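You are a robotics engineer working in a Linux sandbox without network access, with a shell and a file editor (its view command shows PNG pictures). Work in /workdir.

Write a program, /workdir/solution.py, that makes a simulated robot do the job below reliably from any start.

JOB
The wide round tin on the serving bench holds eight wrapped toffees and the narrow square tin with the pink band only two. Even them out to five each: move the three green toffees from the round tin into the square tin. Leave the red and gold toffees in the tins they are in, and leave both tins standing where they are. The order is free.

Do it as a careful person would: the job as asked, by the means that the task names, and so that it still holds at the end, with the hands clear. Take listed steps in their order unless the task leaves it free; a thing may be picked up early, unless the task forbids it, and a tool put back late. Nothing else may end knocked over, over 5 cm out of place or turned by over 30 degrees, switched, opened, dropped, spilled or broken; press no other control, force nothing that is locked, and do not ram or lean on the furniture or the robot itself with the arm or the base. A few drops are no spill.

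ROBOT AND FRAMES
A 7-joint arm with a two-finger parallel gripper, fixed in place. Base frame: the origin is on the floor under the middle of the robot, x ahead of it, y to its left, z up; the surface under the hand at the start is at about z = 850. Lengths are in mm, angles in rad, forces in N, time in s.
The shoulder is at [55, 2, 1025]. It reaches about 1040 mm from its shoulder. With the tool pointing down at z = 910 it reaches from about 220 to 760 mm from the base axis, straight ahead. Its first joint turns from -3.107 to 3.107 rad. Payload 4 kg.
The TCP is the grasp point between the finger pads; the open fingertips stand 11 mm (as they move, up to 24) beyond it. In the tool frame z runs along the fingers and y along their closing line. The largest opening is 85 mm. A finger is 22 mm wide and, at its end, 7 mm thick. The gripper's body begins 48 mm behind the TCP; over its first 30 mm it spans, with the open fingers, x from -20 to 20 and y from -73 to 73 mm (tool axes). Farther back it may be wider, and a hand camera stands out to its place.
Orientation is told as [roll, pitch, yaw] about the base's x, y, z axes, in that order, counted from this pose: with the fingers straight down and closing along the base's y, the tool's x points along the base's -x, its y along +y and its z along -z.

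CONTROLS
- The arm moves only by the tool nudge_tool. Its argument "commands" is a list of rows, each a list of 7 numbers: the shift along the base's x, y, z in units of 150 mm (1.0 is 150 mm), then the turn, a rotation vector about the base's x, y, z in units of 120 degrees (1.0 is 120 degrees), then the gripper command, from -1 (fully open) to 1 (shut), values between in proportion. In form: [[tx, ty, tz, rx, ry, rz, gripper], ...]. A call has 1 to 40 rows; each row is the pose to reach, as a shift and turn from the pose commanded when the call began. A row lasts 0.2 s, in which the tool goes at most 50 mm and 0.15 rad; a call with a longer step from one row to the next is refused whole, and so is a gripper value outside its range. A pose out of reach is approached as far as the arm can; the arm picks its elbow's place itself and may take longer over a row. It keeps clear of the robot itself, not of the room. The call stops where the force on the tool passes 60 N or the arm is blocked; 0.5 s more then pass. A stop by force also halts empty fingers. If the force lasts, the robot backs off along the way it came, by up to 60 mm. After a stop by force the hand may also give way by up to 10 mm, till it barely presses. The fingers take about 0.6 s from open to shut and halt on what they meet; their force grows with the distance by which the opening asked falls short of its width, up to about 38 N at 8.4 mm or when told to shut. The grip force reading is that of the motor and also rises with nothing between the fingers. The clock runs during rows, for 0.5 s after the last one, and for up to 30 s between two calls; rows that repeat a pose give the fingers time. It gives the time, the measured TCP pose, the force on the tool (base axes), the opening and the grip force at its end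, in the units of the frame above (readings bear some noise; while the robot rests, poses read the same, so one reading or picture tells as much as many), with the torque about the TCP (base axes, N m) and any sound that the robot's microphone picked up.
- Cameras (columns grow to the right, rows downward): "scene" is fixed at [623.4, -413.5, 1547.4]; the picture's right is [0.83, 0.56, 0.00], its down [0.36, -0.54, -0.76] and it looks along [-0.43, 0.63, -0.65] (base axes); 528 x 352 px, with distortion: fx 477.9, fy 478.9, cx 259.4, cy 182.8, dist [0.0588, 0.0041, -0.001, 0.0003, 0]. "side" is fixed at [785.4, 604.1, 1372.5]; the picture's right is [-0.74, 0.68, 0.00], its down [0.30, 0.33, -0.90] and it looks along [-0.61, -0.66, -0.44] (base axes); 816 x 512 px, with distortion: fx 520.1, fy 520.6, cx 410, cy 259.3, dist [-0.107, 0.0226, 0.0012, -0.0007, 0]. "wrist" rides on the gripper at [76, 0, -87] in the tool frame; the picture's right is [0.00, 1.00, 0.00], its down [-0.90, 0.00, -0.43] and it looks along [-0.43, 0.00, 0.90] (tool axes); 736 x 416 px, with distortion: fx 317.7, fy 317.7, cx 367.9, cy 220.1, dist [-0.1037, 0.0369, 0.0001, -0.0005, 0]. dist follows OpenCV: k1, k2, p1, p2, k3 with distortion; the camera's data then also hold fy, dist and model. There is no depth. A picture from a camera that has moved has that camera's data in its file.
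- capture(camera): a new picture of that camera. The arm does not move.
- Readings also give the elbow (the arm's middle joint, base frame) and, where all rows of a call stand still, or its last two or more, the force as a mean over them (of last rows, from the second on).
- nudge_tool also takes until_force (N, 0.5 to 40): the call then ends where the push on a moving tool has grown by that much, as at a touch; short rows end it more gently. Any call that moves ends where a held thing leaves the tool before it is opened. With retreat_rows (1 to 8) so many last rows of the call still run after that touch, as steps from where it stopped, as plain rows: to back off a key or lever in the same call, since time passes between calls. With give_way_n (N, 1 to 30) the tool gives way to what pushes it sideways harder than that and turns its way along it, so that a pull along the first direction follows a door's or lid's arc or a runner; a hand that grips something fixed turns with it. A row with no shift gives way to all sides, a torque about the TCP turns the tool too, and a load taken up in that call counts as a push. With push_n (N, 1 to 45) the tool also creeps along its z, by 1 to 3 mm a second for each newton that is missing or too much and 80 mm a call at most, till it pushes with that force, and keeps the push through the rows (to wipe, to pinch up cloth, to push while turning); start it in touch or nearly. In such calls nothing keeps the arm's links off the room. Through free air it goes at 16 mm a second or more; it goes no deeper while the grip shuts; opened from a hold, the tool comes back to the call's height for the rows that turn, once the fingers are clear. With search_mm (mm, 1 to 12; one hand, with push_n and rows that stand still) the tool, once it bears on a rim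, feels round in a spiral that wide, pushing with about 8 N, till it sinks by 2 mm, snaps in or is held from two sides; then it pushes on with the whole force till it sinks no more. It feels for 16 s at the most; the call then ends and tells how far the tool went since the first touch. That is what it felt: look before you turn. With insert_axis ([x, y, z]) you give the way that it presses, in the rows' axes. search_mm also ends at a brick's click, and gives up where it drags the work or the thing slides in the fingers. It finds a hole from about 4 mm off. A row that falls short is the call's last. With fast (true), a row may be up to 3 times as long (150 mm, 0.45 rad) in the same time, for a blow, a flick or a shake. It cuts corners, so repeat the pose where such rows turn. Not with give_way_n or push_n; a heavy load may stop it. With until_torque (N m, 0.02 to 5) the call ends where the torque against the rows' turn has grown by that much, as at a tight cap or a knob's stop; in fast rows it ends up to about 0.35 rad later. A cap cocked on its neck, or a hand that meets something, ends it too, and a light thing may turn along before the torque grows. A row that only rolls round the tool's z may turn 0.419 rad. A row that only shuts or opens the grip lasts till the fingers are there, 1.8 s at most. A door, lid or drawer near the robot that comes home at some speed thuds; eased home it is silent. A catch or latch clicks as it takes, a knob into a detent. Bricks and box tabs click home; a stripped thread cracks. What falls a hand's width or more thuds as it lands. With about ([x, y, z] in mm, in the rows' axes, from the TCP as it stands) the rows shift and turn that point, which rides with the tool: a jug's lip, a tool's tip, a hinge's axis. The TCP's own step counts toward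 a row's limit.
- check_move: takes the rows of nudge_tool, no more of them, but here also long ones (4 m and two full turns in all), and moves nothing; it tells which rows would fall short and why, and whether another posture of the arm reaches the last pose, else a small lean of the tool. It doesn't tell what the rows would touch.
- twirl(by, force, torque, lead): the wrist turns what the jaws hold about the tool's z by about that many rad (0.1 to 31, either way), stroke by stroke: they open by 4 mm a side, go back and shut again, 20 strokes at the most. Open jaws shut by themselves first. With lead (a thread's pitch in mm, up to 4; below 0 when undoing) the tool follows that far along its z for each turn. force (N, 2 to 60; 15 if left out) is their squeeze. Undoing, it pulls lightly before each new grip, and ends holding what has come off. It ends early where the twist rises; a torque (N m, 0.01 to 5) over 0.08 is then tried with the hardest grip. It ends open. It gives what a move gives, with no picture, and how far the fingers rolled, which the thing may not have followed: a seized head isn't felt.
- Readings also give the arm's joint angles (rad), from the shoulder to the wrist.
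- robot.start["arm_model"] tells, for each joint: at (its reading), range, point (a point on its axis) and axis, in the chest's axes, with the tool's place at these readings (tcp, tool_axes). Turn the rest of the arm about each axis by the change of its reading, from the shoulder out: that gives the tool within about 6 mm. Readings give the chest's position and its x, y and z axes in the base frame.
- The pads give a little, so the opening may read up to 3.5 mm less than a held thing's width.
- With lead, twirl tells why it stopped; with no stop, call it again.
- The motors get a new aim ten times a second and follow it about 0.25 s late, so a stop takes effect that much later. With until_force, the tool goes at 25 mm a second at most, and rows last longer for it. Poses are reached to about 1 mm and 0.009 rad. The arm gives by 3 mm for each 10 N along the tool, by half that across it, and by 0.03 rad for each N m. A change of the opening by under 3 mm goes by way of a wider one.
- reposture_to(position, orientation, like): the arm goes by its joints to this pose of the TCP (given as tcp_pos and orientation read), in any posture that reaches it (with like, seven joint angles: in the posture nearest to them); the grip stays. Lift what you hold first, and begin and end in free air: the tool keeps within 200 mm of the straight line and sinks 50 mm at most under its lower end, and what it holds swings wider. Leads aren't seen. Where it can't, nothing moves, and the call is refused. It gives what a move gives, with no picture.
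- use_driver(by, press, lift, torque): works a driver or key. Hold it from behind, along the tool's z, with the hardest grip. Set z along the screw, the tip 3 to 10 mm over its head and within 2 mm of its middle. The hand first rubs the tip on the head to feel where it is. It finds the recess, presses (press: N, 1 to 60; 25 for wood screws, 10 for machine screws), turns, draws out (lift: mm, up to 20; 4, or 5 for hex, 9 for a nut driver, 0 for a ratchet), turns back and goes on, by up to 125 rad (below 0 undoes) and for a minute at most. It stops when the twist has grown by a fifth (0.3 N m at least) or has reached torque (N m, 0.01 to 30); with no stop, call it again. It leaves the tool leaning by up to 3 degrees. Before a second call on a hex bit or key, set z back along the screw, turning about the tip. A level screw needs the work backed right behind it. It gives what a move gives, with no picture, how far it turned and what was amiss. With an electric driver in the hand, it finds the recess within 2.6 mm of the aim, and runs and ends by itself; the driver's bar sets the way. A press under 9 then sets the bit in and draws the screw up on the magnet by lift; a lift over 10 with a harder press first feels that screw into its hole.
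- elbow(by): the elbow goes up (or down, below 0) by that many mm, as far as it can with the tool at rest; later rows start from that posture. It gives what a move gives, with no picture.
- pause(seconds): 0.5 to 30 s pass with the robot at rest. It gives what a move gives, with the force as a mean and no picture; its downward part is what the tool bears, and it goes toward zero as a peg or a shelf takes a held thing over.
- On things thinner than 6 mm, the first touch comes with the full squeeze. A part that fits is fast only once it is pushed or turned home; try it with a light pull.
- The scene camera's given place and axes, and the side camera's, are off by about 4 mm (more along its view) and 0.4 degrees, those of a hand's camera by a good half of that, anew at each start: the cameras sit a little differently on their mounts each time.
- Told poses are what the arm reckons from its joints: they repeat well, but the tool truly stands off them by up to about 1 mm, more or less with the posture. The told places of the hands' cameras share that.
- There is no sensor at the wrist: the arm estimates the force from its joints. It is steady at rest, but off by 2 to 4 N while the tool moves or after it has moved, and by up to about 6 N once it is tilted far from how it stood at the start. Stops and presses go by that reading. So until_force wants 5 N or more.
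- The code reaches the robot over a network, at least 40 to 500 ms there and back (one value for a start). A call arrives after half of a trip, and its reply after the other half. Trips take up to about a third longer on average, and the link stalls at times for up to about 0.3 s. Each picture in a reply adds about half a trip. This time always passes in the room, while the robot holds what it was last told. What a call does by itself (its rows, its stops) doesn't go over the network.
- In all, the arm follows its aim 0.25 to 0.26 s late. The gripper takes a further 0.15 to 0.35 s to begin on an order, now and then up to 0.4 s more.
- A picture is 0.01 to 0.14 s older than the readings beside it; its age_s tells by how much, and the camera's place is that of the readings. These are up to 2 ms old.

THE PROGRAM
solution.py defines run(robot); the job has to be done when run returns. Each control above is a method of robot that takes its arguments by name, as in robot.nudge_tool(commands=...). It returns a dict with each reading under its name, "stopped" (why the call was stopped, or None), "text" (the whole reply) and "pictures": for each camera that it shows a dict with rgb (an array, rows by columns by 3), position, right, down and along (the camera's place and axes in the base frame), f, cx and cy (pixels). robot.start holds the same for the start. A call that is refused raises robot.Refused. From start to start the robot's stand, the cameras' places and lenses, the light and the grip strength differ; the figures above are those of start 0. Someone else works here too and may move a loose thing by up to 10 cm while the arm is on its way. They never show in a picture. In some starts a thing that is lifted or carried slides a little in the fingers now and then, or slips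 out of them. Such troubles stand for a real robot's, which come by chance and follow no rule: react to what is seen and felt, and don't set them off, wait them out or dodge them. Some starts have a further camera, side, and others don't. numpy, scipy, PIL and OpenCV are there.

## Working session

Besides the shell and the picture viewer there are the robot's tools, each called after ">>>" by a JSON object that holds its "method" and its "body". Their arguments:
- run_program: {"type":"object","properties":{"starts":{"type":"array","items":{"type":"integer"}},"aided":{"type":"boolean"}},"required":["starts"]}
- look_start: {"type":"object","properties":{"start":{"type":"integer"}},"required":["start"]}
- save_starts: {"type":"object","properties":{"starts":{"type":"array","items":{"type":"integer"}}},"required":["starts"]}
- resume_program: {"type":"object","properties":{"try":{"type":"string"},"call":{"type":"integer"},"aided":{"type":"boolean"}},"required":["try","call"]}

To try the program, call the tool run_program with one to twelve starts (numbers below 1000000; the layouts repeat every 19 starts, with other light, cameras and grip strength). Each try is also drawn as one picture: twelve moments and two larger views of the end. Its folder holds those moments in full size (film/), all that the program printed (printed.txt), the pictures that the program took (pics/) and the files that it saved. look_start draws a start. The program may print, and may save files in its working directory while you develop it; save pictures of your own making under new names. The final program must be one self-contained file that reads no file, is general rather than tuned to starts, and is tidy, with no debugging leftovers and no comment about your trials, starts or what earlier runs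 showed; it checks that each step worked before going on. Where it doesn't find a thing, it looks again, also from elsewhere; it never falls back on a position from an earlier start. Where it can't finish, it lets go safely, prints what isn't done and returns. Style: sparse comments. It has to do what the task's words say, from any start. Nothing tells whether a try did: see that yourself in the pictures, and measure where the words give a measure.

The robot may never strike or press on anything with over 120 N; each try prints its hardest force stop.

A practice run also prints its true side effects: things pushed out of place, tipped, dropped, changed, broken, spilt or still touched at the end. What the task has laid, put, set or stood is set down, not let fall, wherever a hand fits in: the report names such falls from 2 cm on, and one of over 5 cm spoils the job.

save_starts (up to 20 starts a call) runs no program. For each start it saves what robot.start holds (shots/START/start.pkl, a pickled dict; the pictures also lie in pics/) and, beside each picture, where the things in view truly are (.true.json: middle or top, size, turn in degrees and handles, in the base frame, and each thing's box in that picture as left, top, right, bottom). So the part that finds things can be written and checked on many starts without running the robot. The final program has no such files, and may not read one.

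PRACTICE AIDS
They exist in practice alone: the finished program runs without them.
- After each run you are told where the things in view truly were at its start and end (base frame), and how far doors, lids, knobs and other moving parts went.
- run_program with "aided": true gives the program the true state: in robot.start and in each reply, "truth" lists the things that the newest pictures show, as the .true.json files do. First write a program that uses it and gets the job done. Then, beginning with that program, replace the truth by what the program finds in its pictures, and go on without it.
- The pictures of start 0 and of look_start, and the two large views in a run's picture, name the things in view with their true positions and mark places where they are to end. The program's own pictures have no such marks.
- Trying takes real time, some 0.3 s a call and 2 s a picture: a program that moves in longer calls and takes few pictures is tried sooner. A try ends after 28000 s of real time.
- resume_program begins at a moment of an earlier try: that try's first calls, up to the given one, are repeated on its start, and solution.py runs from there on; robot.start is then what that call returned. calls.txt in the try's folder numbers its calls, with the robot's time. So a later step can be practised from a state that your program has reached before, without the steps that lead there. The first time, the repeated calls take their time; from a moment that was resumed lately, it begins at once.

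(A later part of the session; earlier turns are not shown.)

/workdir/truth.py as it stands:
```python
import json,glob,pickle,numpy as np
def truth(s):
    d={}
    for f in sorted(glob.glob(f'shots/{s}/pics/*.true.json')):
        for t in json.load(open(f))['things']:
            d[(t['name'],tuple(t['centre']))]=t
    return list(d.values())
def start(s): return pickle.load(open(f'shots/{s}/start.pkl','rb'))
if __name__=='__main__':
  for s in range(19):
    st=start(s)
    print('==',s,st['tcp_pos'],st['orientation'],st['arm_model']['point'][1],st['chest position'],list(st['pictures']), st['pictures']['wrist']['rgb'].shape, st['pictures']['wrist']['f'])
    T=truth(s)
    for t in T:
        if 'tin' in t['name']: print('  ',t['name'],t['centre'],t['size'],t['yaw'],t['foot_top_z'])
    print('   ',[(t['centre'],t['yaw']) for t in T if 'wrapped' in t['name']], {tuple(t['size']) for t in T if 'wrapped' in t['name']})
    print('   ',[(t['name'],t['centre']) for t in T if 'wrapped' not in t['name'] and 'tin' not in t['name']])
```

View /tmp/m_scene0.png

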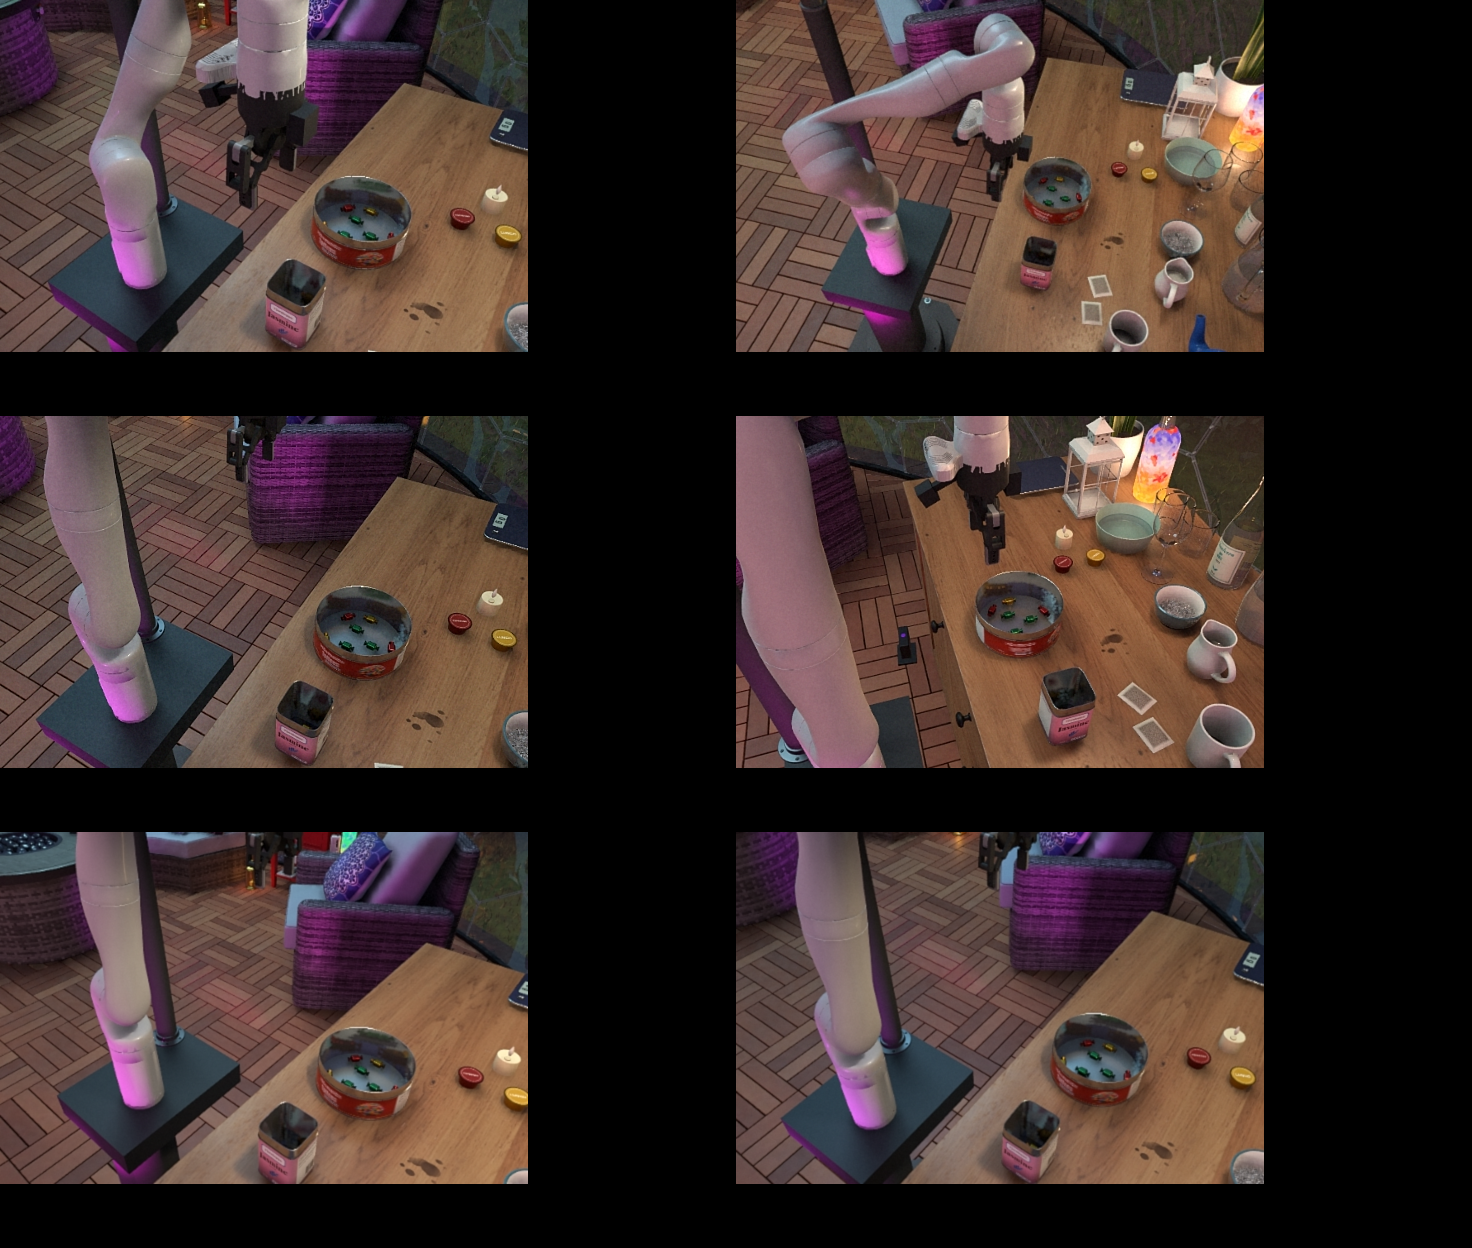

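```bash
cd /workdir; python3 - <<'E'
from truth import *
for s in range(19):
    st=start(s); print(s,st['joint angles'],st['elbow'])
d={}
for t in truth(0)+truth(3)+truth(1):
    print(t['name'],t['centre'],t.get('size')) if 'toffee' not in t['name'] else 0
E
cat > solution.py <<'E'
import numpy as np, pickle
from scipy.spatial.transform import Rotation as Rot
class Arm:
    def __init__(s, robot):
        s.r=robot; s.last=robot.start; s.grip=-1
    @property
    def pos(s): return np.array(s.last['tcp_pos'],float)
    @property
    def rot(s): return Rot.from_euler('xyz',s.last['orientation'])
    def move(s,pos=None,yaw=None,opening=None,step=40,hold=0,pitch=0,**kw):
        d=np.zeros(3) if pos is None else np.array(pos,float)-s.pos
        rv=np.zeros(3) if yaw is None else (Rot.from_euler('xyz',[0,pitch,yaw])*s.rot.inv()).as_rotvec()
        if opening is not None: s.grip=1-2*opening/85
        n=int(max(1,np.ceil(np.linalg.norm(d)/step),np.ceil(np.linalg.norm(rv)/0.14)))
        rows=[[*(d*k/n/150),*(rv*k/n/np.radians(120)),s.grip] for k in range(1,n+1)]
        rows+=[rows[-1]]*hold
        s.last=s.r.nudge_tool(commands=[[float(v) for v in r] for r in rows],**kw)
        l=s.last
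        print(l['time'],l['tcp_pos'],l['orientation'],l['contact_force'],l['opening'],l['grip_force'],l['stopped'],l['joint angles'],list(l.get('pictures',{})))
        return l
def run(robot):
    a=Arm(robot)
    T=robot.start['truth']
    print(T if not isinstance(T,list) else len(T))
    sq=np.array([420,0.]); rd=np.array([420,250.])
    a.move([*(rd+[60,0]),1030],0,85,hold=1)
    print(a.last['text']); print(a.last.keys())
    r=robot.capture(camera='wrist'); print(r['text'])
    a.move([448,250,950],0,32,hold=2); robot.capture(camera='wrist')
    a.move([448,250,885],0,32,hold=1); robot.capture(camera='wrist')
    a.move([448,250,870],0,32,step=3,until_force=6)
    a.move(a.pos+[0,0,3],0,32)
    a.move(None,None,0,hold=3); robot.capture(camera='wrist')
    a.move([448,250,1020],0,hold=1); robot.capture(camera='wrist')
    a.move([*(sq+[70,0]),1030],0,hold=1); robot.capture(camera='wrist')
    a.move([*sq,1010],0,hold=1); robot.capture(camera='wrist')
    a.move([*sq,960],0,hold=1)
    a.move([*sq,900],0,step=3,until_force=5); robot.capture(camera='wrist'); robot.capture(camera='side'); robot.capture(camera='scene')
    a.move([*sq,1010],0,hold=1)
    a.move([*sq,1010],-np.pi/4,hold=1); robot.capture(camera='wrist')
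    a.move([*sq,960],-np.pi/4,hold=1)
    a.move([*sq,900],-np.pi/4,step=3,until_force=5); robot.capture(camera='wrist'); robot.capture(camera='side'); robot.capture(camera='scene')
    a.move(a.pos+[0,0,7])
    a.move(None,None,20,hold=3); print(a.last['text']); robot.capture(camera='wrist')
    a.move([*sq,1030],-np.pi/4,hold=1)
    a.move([*(sq+[70,0]),1030],0,85,hold=1); r=robot.capture(camera='wrist'); print(r['truth'])
E
```

```text
0 [-2.04, -0.48, -1.243, 1.482, -0.464, 1.799, -2.421] [142.2, 182.9, 1395.0]
1 [1.972, -0.525, 1.171, 1.435, 0.508, 1.887, 2.456] [149.1, -186.1, 1392.0]
2 [1.306, 0.101, -0.005, 1.405, 0.0, 1.635, 1.831] [76.0, 40.0, 1443.2]
3 [0.445, 0.031, -0.152, 1.482, 0.005, 1.628, 2.546] [72.9, -0.0, 1445.0]
4 [1.321, 0.099, 0.073, 1.311, -0.009, 1.731, 1.89] [76.0, 40.0, 1443.1]
5 [1.274, 0.108, 0.005, 1.272, 0.0, 1.761, 1.871] [77.8, 42.1, 1442.9]
6 [1.117, 0.079, 0.033, 1.344, -0.005, 1.717, 2.056] [79.0, 27.1, 1443.9]
7 [0.089, 0.024, -0.309, 1.491, 0.007, 1.628, 2.744] [69.1, -5.0, 1445.0]
8 [2.122, -0.466, 1.504, 1.4, 0.473, 1.752, 2.606] [166.0, -150.0, 1404.0]
9 [0.946, 0.058, 0.002, 1.452, -0.005, 1.632, 2.192] [78.2, 16.1, 1445.1]
10 [1.045, 0.07, -0.009, 1.442, 0.0, 1.63, 2.087] [79.0, 22.0, 1445.2]
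11 [-1.031, 0.337, -1.663, 1.382, 0.339, 1.78, 2.573] [117.8, -120.0, 1424.1]
12 [1.093, 0.426, 1.962, 1.532, -0.4, 1.765, -2.32] [155.0, 153.0, 1405.1]
13 [0.927, 0.056, -0.002, 1.456, 0.0, 1.63, 2.215] [78.2, 16.1, 1445.0]
14 [1.452, 0.12, 0.023, 1.384, -0.005, 1.641, 1.707] [70.9, 49.0, 1443.0]
15 [1.183, 0.089, -0.023, 1.421, 0.002, 1.632, 1.937] [79.1, 31.9, 1443.8]
16 [1.492, 0.124, 0.058, 1.307, -0.007, 1.71, 1.705] [69.9, 52.0, 1442.0]
17 [0.93, 0.056, -0.007, 1.456, 0.0, 1.63, 2.206] [77.9, 16.0, 1445.0]
18 [1.4, 0.12, 0.052, 1.251, -0.007, 1.77, 1.794] [74.1, 49.2, 1442.0]
empty tea tin [420.0, 0.0, 906.0] [74.0, 74.0, 113.0]
tea bag [565.0, -65.0, 853.0] None
tea bag [575.0, 10.0, 853.0] None
mug [630.0, -140.0, 897.0] [116.0, 78.0, 95.0]
mug [610.0, -270.0, 897.0] [116.0, 78.0, 95.0]
milk jug [730.0, 20.0, 900.0] [115.0, 75.0, 100.0]
empty tea tin [420.0, 0.0, 906.0] [74.0, 74.0, 113.0]
tea bag [575.0, 10.0, 853.0] None
coffee capsule [580.0, 390.0, 863.0] [47.0, 47.0, 26.0]
empty tea tin [470.0, 0.0, 906.0] [74.0, 74.0, 113.0]
tea bag [625.0, 10.0, 853.0] None
tea bag [615.0, -65.0, 853.0] None
mug [680.0, -140.0, 897.0] [116.0, 78.0, 95.0]
```

>>> {"method": "run_program", "body": {"starts": [0], "aided": true}}

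```text
start 0: the program ran to its end; ended at 31 s after 35 calls; force stops 0; side effects: none; picture: runs/002_start0/film.png
truly, at the start (base frame, mm): wrapped toffee middle [448.0, 250.0, 860.0], turned 0.0 degrees; empty tea tin middle [420.0, 0.0, 906.0], turned 0.0 degrees; wrapped toffee middle [405.0, 276.0, 860.0], turned 0.0 degrees; wrapped toffee middle [405.0, 224.0, 860.0], turned 0.0 degrees; wrapped toffee middle [420.0, -16.0, 860.0], turned 0.0 degrees; wrapped toffee middle [420.0, 16.0, 860.0], turned 0.0 degrees; wrapped toffee middle [400.0, 187.0, 860.0], turned -9.0 degrees; tea bag middle [565.0, -65.0, 853.0]; tea bag middle [575.0, 10.0, 853.0]; wrapped toffee middle [363.0, 217.0, 860.0], turned -63.0 degrees; mug middle [630.0, -140.0, 897.0], turned -110.0 degrees; tin of toffees middle [420.0, 250.0, 888.0], turned 0.0 degrees; wrapped toffee middle [485.0, 264.0, 860.0], turned 111.0 degrees; mug middle [610.0, -270.0, 897.0], turned -60.0 degrees; wrapped toffee middle [376.0, 299.0, 860.0], turned -130.0 degrees; milk jug middle [730.0, 20.0, 900.0], turned -100.0 degrees
truly, at the end (base frame, mm): wrapped toffee middle [425.0, -1.0, 861.0], turned 16.0 degrees; empty tea tin middle [420.0, 0.0, 906.0], turned 0.0 degrees; wrapped toffee middle [405.0, 276.0, 860.0], turned 0.0 degrees; wrapped toffee middle [405.0, 224.0, 860.0], turned 0.0 degrees; wrapped toffee middle [420.0, -19.0, 860.0], turned 1.0 degrees; wrapped toffee middle [420.0, 17.0, 860.0], turned 3.0 degrees; tea bag middle [575.0, 10.0, 853.0]; tea bag middle [565.0, -65.0, 853.0]; mug middle [630.0, -140.0, 897.0], turned -110.0 degrees; wrapped toffee middle [400.0, 187.0, 860.0], turned -9.0 degrees; milk jug middle [730.0, 20.0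, 900.0], turned -100.0 degrees; tin of toffees middle [420.0, 250.0, 888.0], turned 0.0 degrees; wrapped toffee middle [363.0, 217.0, 860.0], turned -63.0 degrees; wrapped toffee middle [485.0, 264.0, 860.0], turned 111.0 degrees; mug middle [610.0, -270.0, 897.0], turned -60.0 degrees; sugar bowl middle [750.0, 170.0, 878.0], turned 0.0 degrees
truly, parts that move: cream candle button slides from 0 (shut) to 2 (open) mm: -0 at the start, -0 to -0 on the way, -0 at the end
0.1 None [-2.367, -0.789, -1.506, 1.511, -0.792, 1.662, -2.342] []
[{'name': 'wrapped toffee', 'centre': [425.0, -1.0, 861.0], 'size': [30.0, 15.0, 12.0], 'yaw': 16.0, 'tilt': 90, 'foot_top_z': [854.0, 869.0]}, {'name': 'empty tea tin', 'centre': [420.0, 0.0, 906.0], 'size': [74.0, 74.0, 113.0], 'yaw': 0.0, 'tilt': 0, 'foot_top_z': [850.0, 963.0]}, {'name': 'wrapped toffee', 'centre': [405.0, 276.0, 860.0], 'size': [30.0, 15.0, 12.0], 'yaw': 0.0, 'tilt': 0, 'foot_top_z': [854.0, 866.0]}, {'name': 'wrapped toffee', 'centre': [405.0, 224.0, 860.0], 'size': [30.0, 15.0, 12.0], 'yaw': 0.0, 'tilt': 0, 'foot_top_z': [854.0, 866.0]}, {'name': 'wrapped toffee', 'centre': [420.0, -19.0, 860.0], 'size': [30.0, 15.0, 12.0], 'yaw': 1.0, 'tilt': 0, 'foot_top_z': [854.0, 866.0]}, {'name': 'wrapped toffee', 'centre': [420.0, 17.0, 860.0], 'size': [30.0, 15.0, 12.0], 'yaw': 3.0, 'tilt': 0, 'foot_top_z': [854.0, 866.0]}, {'name': 'tea bag', 'centre': [575.0, 10.0, 853.0], 'corners': [[581.0, 38.0, 852.0], [550.0, 25.0, 852.0], [569.0, -18.0, 852.0], [600.0, -5.0, 852.0]], 'top_z': 858.0}, {'name': 'tea bag', 'centre': [565.0, -65.0, 853.0], 'corners': [[578.0, -39.0, 852.0], [544.0, -45.0, 852.0], [552.0, -91.0, 852.0], [586.0, -85.0, 852.0]], 'top_z': 858.0}, {'name': 'mug', 'centre': [630.0, -140.0, 897.0], 'size':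 [116.0, 78.0, 95.0], 'yaw': -110.0, 'tilt': 0, 'foot_top_z': [850.0, 945.0], 'handles': [[612.0, -190.0, 905.0]]}, {'name': 'wrapped toffee', 'centre': [400.0, 187.0, 860.0], 'size': [30.0, 15.0, 12.0], 'yaw': -9.0, 'tilt': 0, 'foot_top_z': [854.0, 866.0]}, {'name': 'milk jug', 'centre': [730.0, 20.0, 900.0], 'size': [115.0, 75.0, 100.0], 'yaw': -100.0, 'tilt': 0, 'foot_top_z': [850.0, 950.0], 'handles': [[721.0, -33.0, 914.0]]}, {'name': 'tin of toffees', 'centre': [420.0, 250.0, 888.0], 'size': [182.0, 182.0, 76.0], 'yaw': 0.0, 'tilt': 0, 'foot_top_z': [850.0, 926.0]}, {'name': 'wrapped toffee', 'centre': [363.0, 217.0, 860.0], 'size': [30.0, 15.0, 12.0], 'yaw': -63.0, 'tilt': 0, 'foot_top_z': [854.0, 866.0]}, {'name': 'wrapped toffee', 'centre': [485.0, 264.0, 860.0], 'size': [30.0, 15.0, 12.0], 'yaw': 111.0, 'tilt': 0, 'foot_top_z': [854.0, 866.0]}, {'name': 'mug', 'centre': [610.0, -270.0, 897.0], 'size': [116.0, 78.0, 95.0], 'yaw': -60.0, 'tilt': 0, 'foot_top_z': [850.0, 945.0], 'handles': [[637.0, -316.0, 905.0]]}, {'name': 'sugar bowl', 'centre': [750.0, 170.0, 878.0], 'size': [104.0, 101.0, 56.0], 'yaw': 0.0, 'tilt': 0, 'foot_top_z': [850.0, 906.0]}]
```

```bash
cd /workdir; ls runs/002_start0 runs/002_start0/*/; cut -c1-220 runs/002_start0/printed.txt; cat runs/002_start0/calls.txt | cut -c1-150 | head -8
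```

```text
runs/002_start0:
calls.txt
film
film.png
pics
printed.txt
solution.py

runs/002_start0/film/:
00_0s.png
01_5s.png
02_5s.png
03_11s.png
04_18s.png
05_18s.png
06_18s.png
07_25s.png
08_25s.png
09_31s.png
10_31s.png
11_31s.png

runs/002_start0/pics/:
000_scene.json
000_scene.png
000_side.json
000_side.png
000_wrist.json
000_wrist.png
002_wrist.json
002_wrist.png
004_wrist.json
004_wrist.png
007_wrist.json
007_wrist.png
011_wrist.json
011_wrist.png
014_wrist.json
014_wrist.png
016_wrist.json
016_wrist.png
018_wrist.json
018_wrist.png
022_wrist.json
022_wrist.png
023_side.json
023_side.png
024_scene.json
024_scene.png
027_wrist.json
027_wrist.png
031_wrist.json
031_wrist.png
032_side.json
032_side.png
033_scene.json
033_scene.png
036_wrist.json
036_wrist.png
040_wrist.json
040_wrist.png
16
2.4 [479.5, 250.3, 1029.2] [-0.004, 0.002, -0.002] [1.4, -2.6, 1.2] 85.1 0.0 None [-1.963, -0.92, -1.489, 1.307, -0.946, 1.794, -2.913] []
time: 2.4
tcp_pos: [479.5, 250.3, 1029.2]
orientation: [-0.004, 0.002, -0.002]
contact_force: [1.4, -2.6, 1.2]
ft_torque: [0.35, 0.18, 0.22]
opening: 85.1
grip_force: 0.0
joint angles: [-1.963, -0.92, -1.489, 1.307, -0.946, 1.794, -2.913]
elbow: [179.0, 317.2, 1274.8]
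joints allow a turn about the tool's z of: [0.175, -6.283]
chest position: [0.1, -0.1, 1024.8]
chest axes: [[1.0, 0.0, 0.0], [0.0, 1.0, 0.0], [0.0, 0.0, 1.0]]
dict_keys(['stopped', 'text', 'time', 'tcp_pos', 'orientation', 'contact_force', 'ft_torque', 'opening', 'grip_force', 'joint angles', 'elbow', "joints allow a turn about the tool's z of", 'chest position', 'chest axes',
taken
4.0 [448.7, 249.6, 950.6] [0.005, -0.005, 0.0] [1.4, 0.8, 0.7] 32.3 0.0 None [-1.854, -0.991, -1.506, 1.58, -0.997, 1.616, -2.817] []
5.3 [447.5, 250.3, 884.8] [0.002, 0.002, 0.0] [2.4, -1.9, 0.1] 32.3 0.1 None [-1.861, -1.084, -1.574, 1.674, -1.087, 1.522, -2.765] []
7.0 [448.1, 250.4, 877.1] [0.002, 0.002, 0.0] [1.2, -0.4, -0.6] 32.3 0.0 stopped in row 5: the force on the tool changed by as much as was asked; the commanded pose now lies on the row's line, as far along as the tool go
7.8 [448.0, 250.4, 880.4] [-0.005, -0.004, 0.0] [0.2, -0.3, -0.1] 32.3 0.2 None [-1.855, -1.094, -1.576, 1.679, -1.093, 1.511, -2.763] []
9.5 [448.1, 250.4, 880.2] [-0.005, -0.004, 0.0] [0.7, -0.8, 0.2] 15.4 37.6 None [-1.855, -1.094, -1.576, 1.679, -1.093, 1.511, -2.763] []
11.2 [448.3, 249.5, 1020.4] [-0.002, 0.004, 0.0] [0.6, -2.7, 1.3] 15.4 37.9 None [-1.869, -0.913, -1.449, 1.426, -0.923, 1.759, -2.883] []
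13.4 [488.8, -0.2, 1029.5] [0.0, -0.002, 0.002] [0.9, 0.3, 1.5] 15.4 38.3 None [-2.36, -0.778, -1.515, 1.52, -0.782, 1.644, -2.347] []
14.7 [420.6, 0.3, 1010.1] [0.0, -0.002, 0.002] [2.2, -2.0, 1.3] 14.7 37.7 None [-2.185, -0.721, -1.403, 1.77, -0.71, 1.529, -2.269] []
16.0 [420.2, -0.1, 959.6] [0.002, -0.002, 0.002] [0.6, -2.3, 0.0] 14.7 37.7 None [-2.217, -0.778, -1.468, 1.88, -0.787, 1.422, -2.203] []
18.0 [420.2, 0.1, 942.8] [0.002, -0.002, 0.002] [0.9, -0.1, 0.2] 14.7 38.0 stopped in row 7: the force on the tool changed by as much as was asked; the commanded pose now lies on the row's line, as far along as the tool 
19.5 [419.8, -0.5, 1009.9] [0.002, 0.009, -0.005] [0.9, 0.7, -0.7] 14.7 38.2 None [-2.196, -0.733, -1.398, 1.766, -0.714, 1.546, -2.265] []
21.4 [420.1, 0.3, 1010.0] [0.002, -0.003, -0.786] [-0.3, -0.3, 0.3] 14.7 37.9 None [-2.236, -0.902, -1.22, 1.775, -0.843, 1.707, -2.882] []
22.7 [420.0, -0.2, 960.2] [0.0, -0.003, -0.784] [1.2, -2.0, 0.4] 14.7 37.2 None [-2.248, -0.958, -1.29, 1.88, -0.906, 1.609, -2.834] []
24.9 [420.2, -0.2, 942.0] [0.0, -0.003, -0.784] [3.3, -1.8, -1.3] 14.7 38.1 stopped in row 8: the force on the tool changed by as much as was asked; the commanded pose now lies on the row's line, as far along as the tool
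26.0 [419.8, -0.2, 949.5] [0.0, -0.003, -0.784] [0.9, -1.7, -0.2] 14.7 38.1 None [-2.251, -0.972, -1.304, 1.902, -0.925, 1.59, -2.822] []
27.6 [419.9, -0.2, 949.4] [0.0, -0.003, -0.784] [0.0, -2.2, 0.9] 19.8 0.1 None [-2.251, -0.972, -1.304, 1.902, -0.925, 1.59, -2.822] []
time: 27.6
tcp_pos: [419.9, -0.2, 949.4]
orientation: [0.0, -0.003, -0.784]
contact_force: [0.0, -2.2, 0.9]
mean force: [0.12, -2.05, 0.64]
ft_torque: [0.33, -0.04, 0.06]
opening: 19.8
grip_force: 0.1
joint angles: [-2.251, -0.972, -1.304, 1.902, -0.925, 1.59, -2.822]
elbow: [273.2, 278.9, 1257.1]
joints allow a turn about the tool's z of: [0.524, -6.283]
chest position: [0.1, -0.1, 1024.8]
chest axes: [[1.0, 0.0, 0.0], [0.0, 1.0, 0.0], [0.0, 0.0, 1.0]]
29.0 [420.0, 0.2, 1029.6] [-0.005, 0.004, -0.784] [2.0, -0.8, 1.8] 19.8 0.0 None [-2.238, -0.874, -1.211, 1.723, -0.812, 1.744, -2.906] []
31.0 [490.3, -0.4, 1030.1] [0.003, 0.002, 0.0] [1.1, 2.1, 0.7] 85.1 0.1 None [-2.367, -0.789, -1.506, 1.511, -0.792, 1.662, -2.342] []
[{'name': 'wrapped toffee', 'centre': [425.0, -1.0, 861.0], 'size': [30.0, 15.0, 12.0], 'yaw': 16.0, 'tilt': 90, 'foot_top_z': [854.0, 869.0]}, {'name': 'empty tea tin', 'centre': [420.0, 0.0, 906.0], 'size': [74.0, 74.0
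1 2.4 s nudge_tool
2 2.4 s capture
3 4.0 s nudge_tool
4 4.1 s capture
5 5.3 s nudge_tool
6 5.4 s capture
7 7.0 s nudge_tool
8 7.8 s nudge_tool
```

View /workdir/runs/002_start0/film.png

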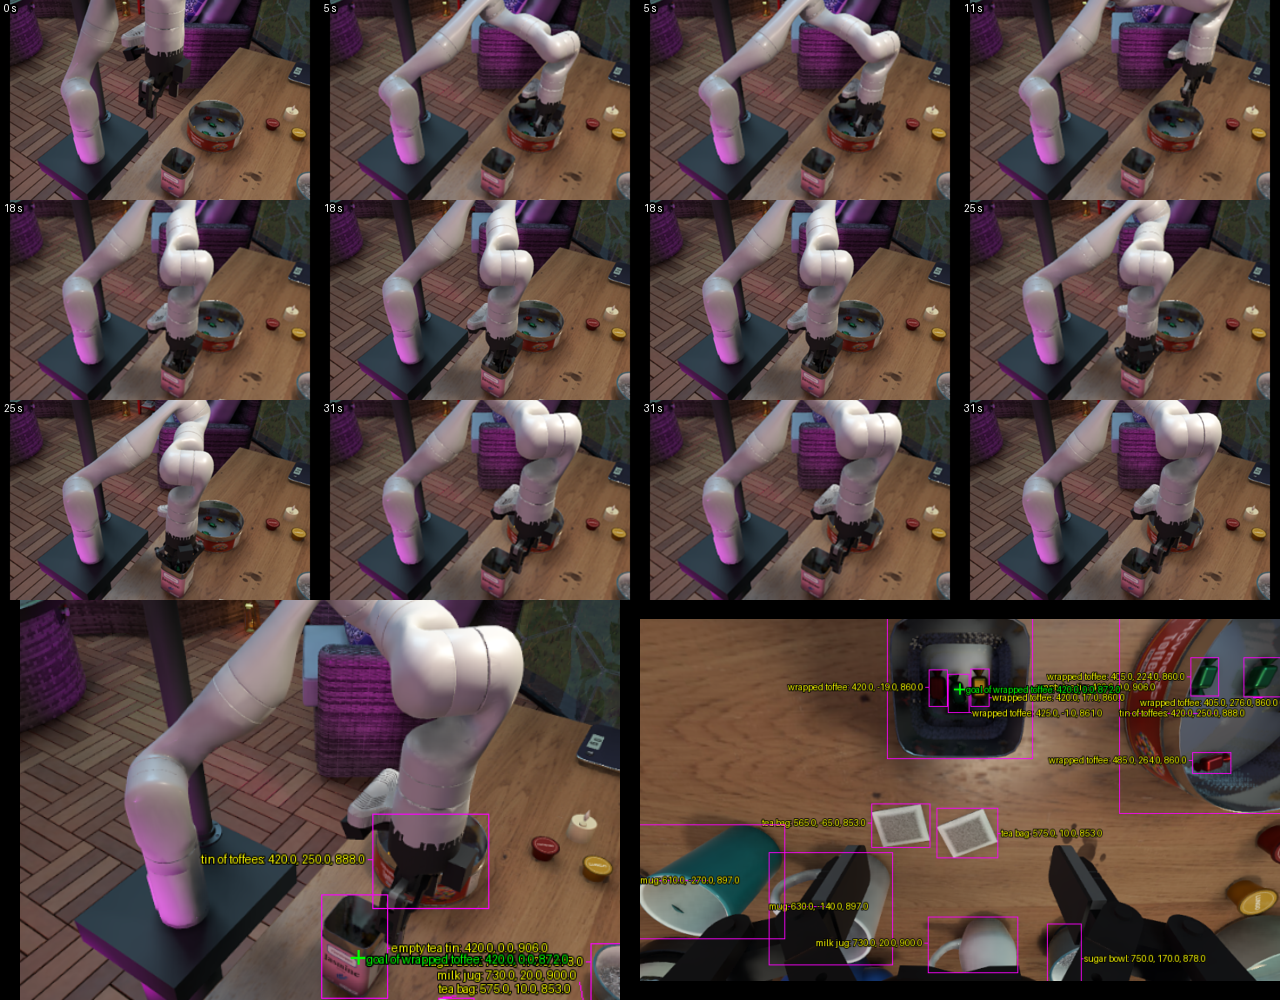

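```bash
cd /workdir; cat > mont.py <<'E'
import sys
from PIL import Image, ImageDraw
def mont(files,out,cols=2,size=(736,416)):
    rows=(len(files)+cols-1)//cols
    W=Image.new('RGB',(size[0]*cols,size[1]*rows))
    for i,f in enumerate(files):
        im=(Image.open(f) if isinstance(f,str) else Image.fromarray(f)).convert('RGB'); im.thumbnail(size)
        if isinstance(f,str): ImageDraw.Draw(im).text((2,2),f[-34:],fill=(255,255,0))
        W.paste(im,((i%cols)*size[0],(i//cols)*size[1]))
    W.save(out)
if __name__=='__main__': mont(sys.argv[2:],sys.argv[1])
E
P=runs/002_start0/pics; python3 mont.py /tmp/a.png $P/{002,004,007,011,016,018,022,040}_wrist.png
python3 - <<'E'
from PIL import Image
P='/workdir/runs/002_start0/pics/'
W=Image.new('RGB',(1400,800))
for i,f in enumerate(['023_side','032_side']):
    W.paste(Image.open(P+f+'.png').crop((240,180,415,380)).resize((700,800),Image.LANCZOS),(700*i,0))
W.save('/tmp/b.png')
E
```

```text
(no output)
```

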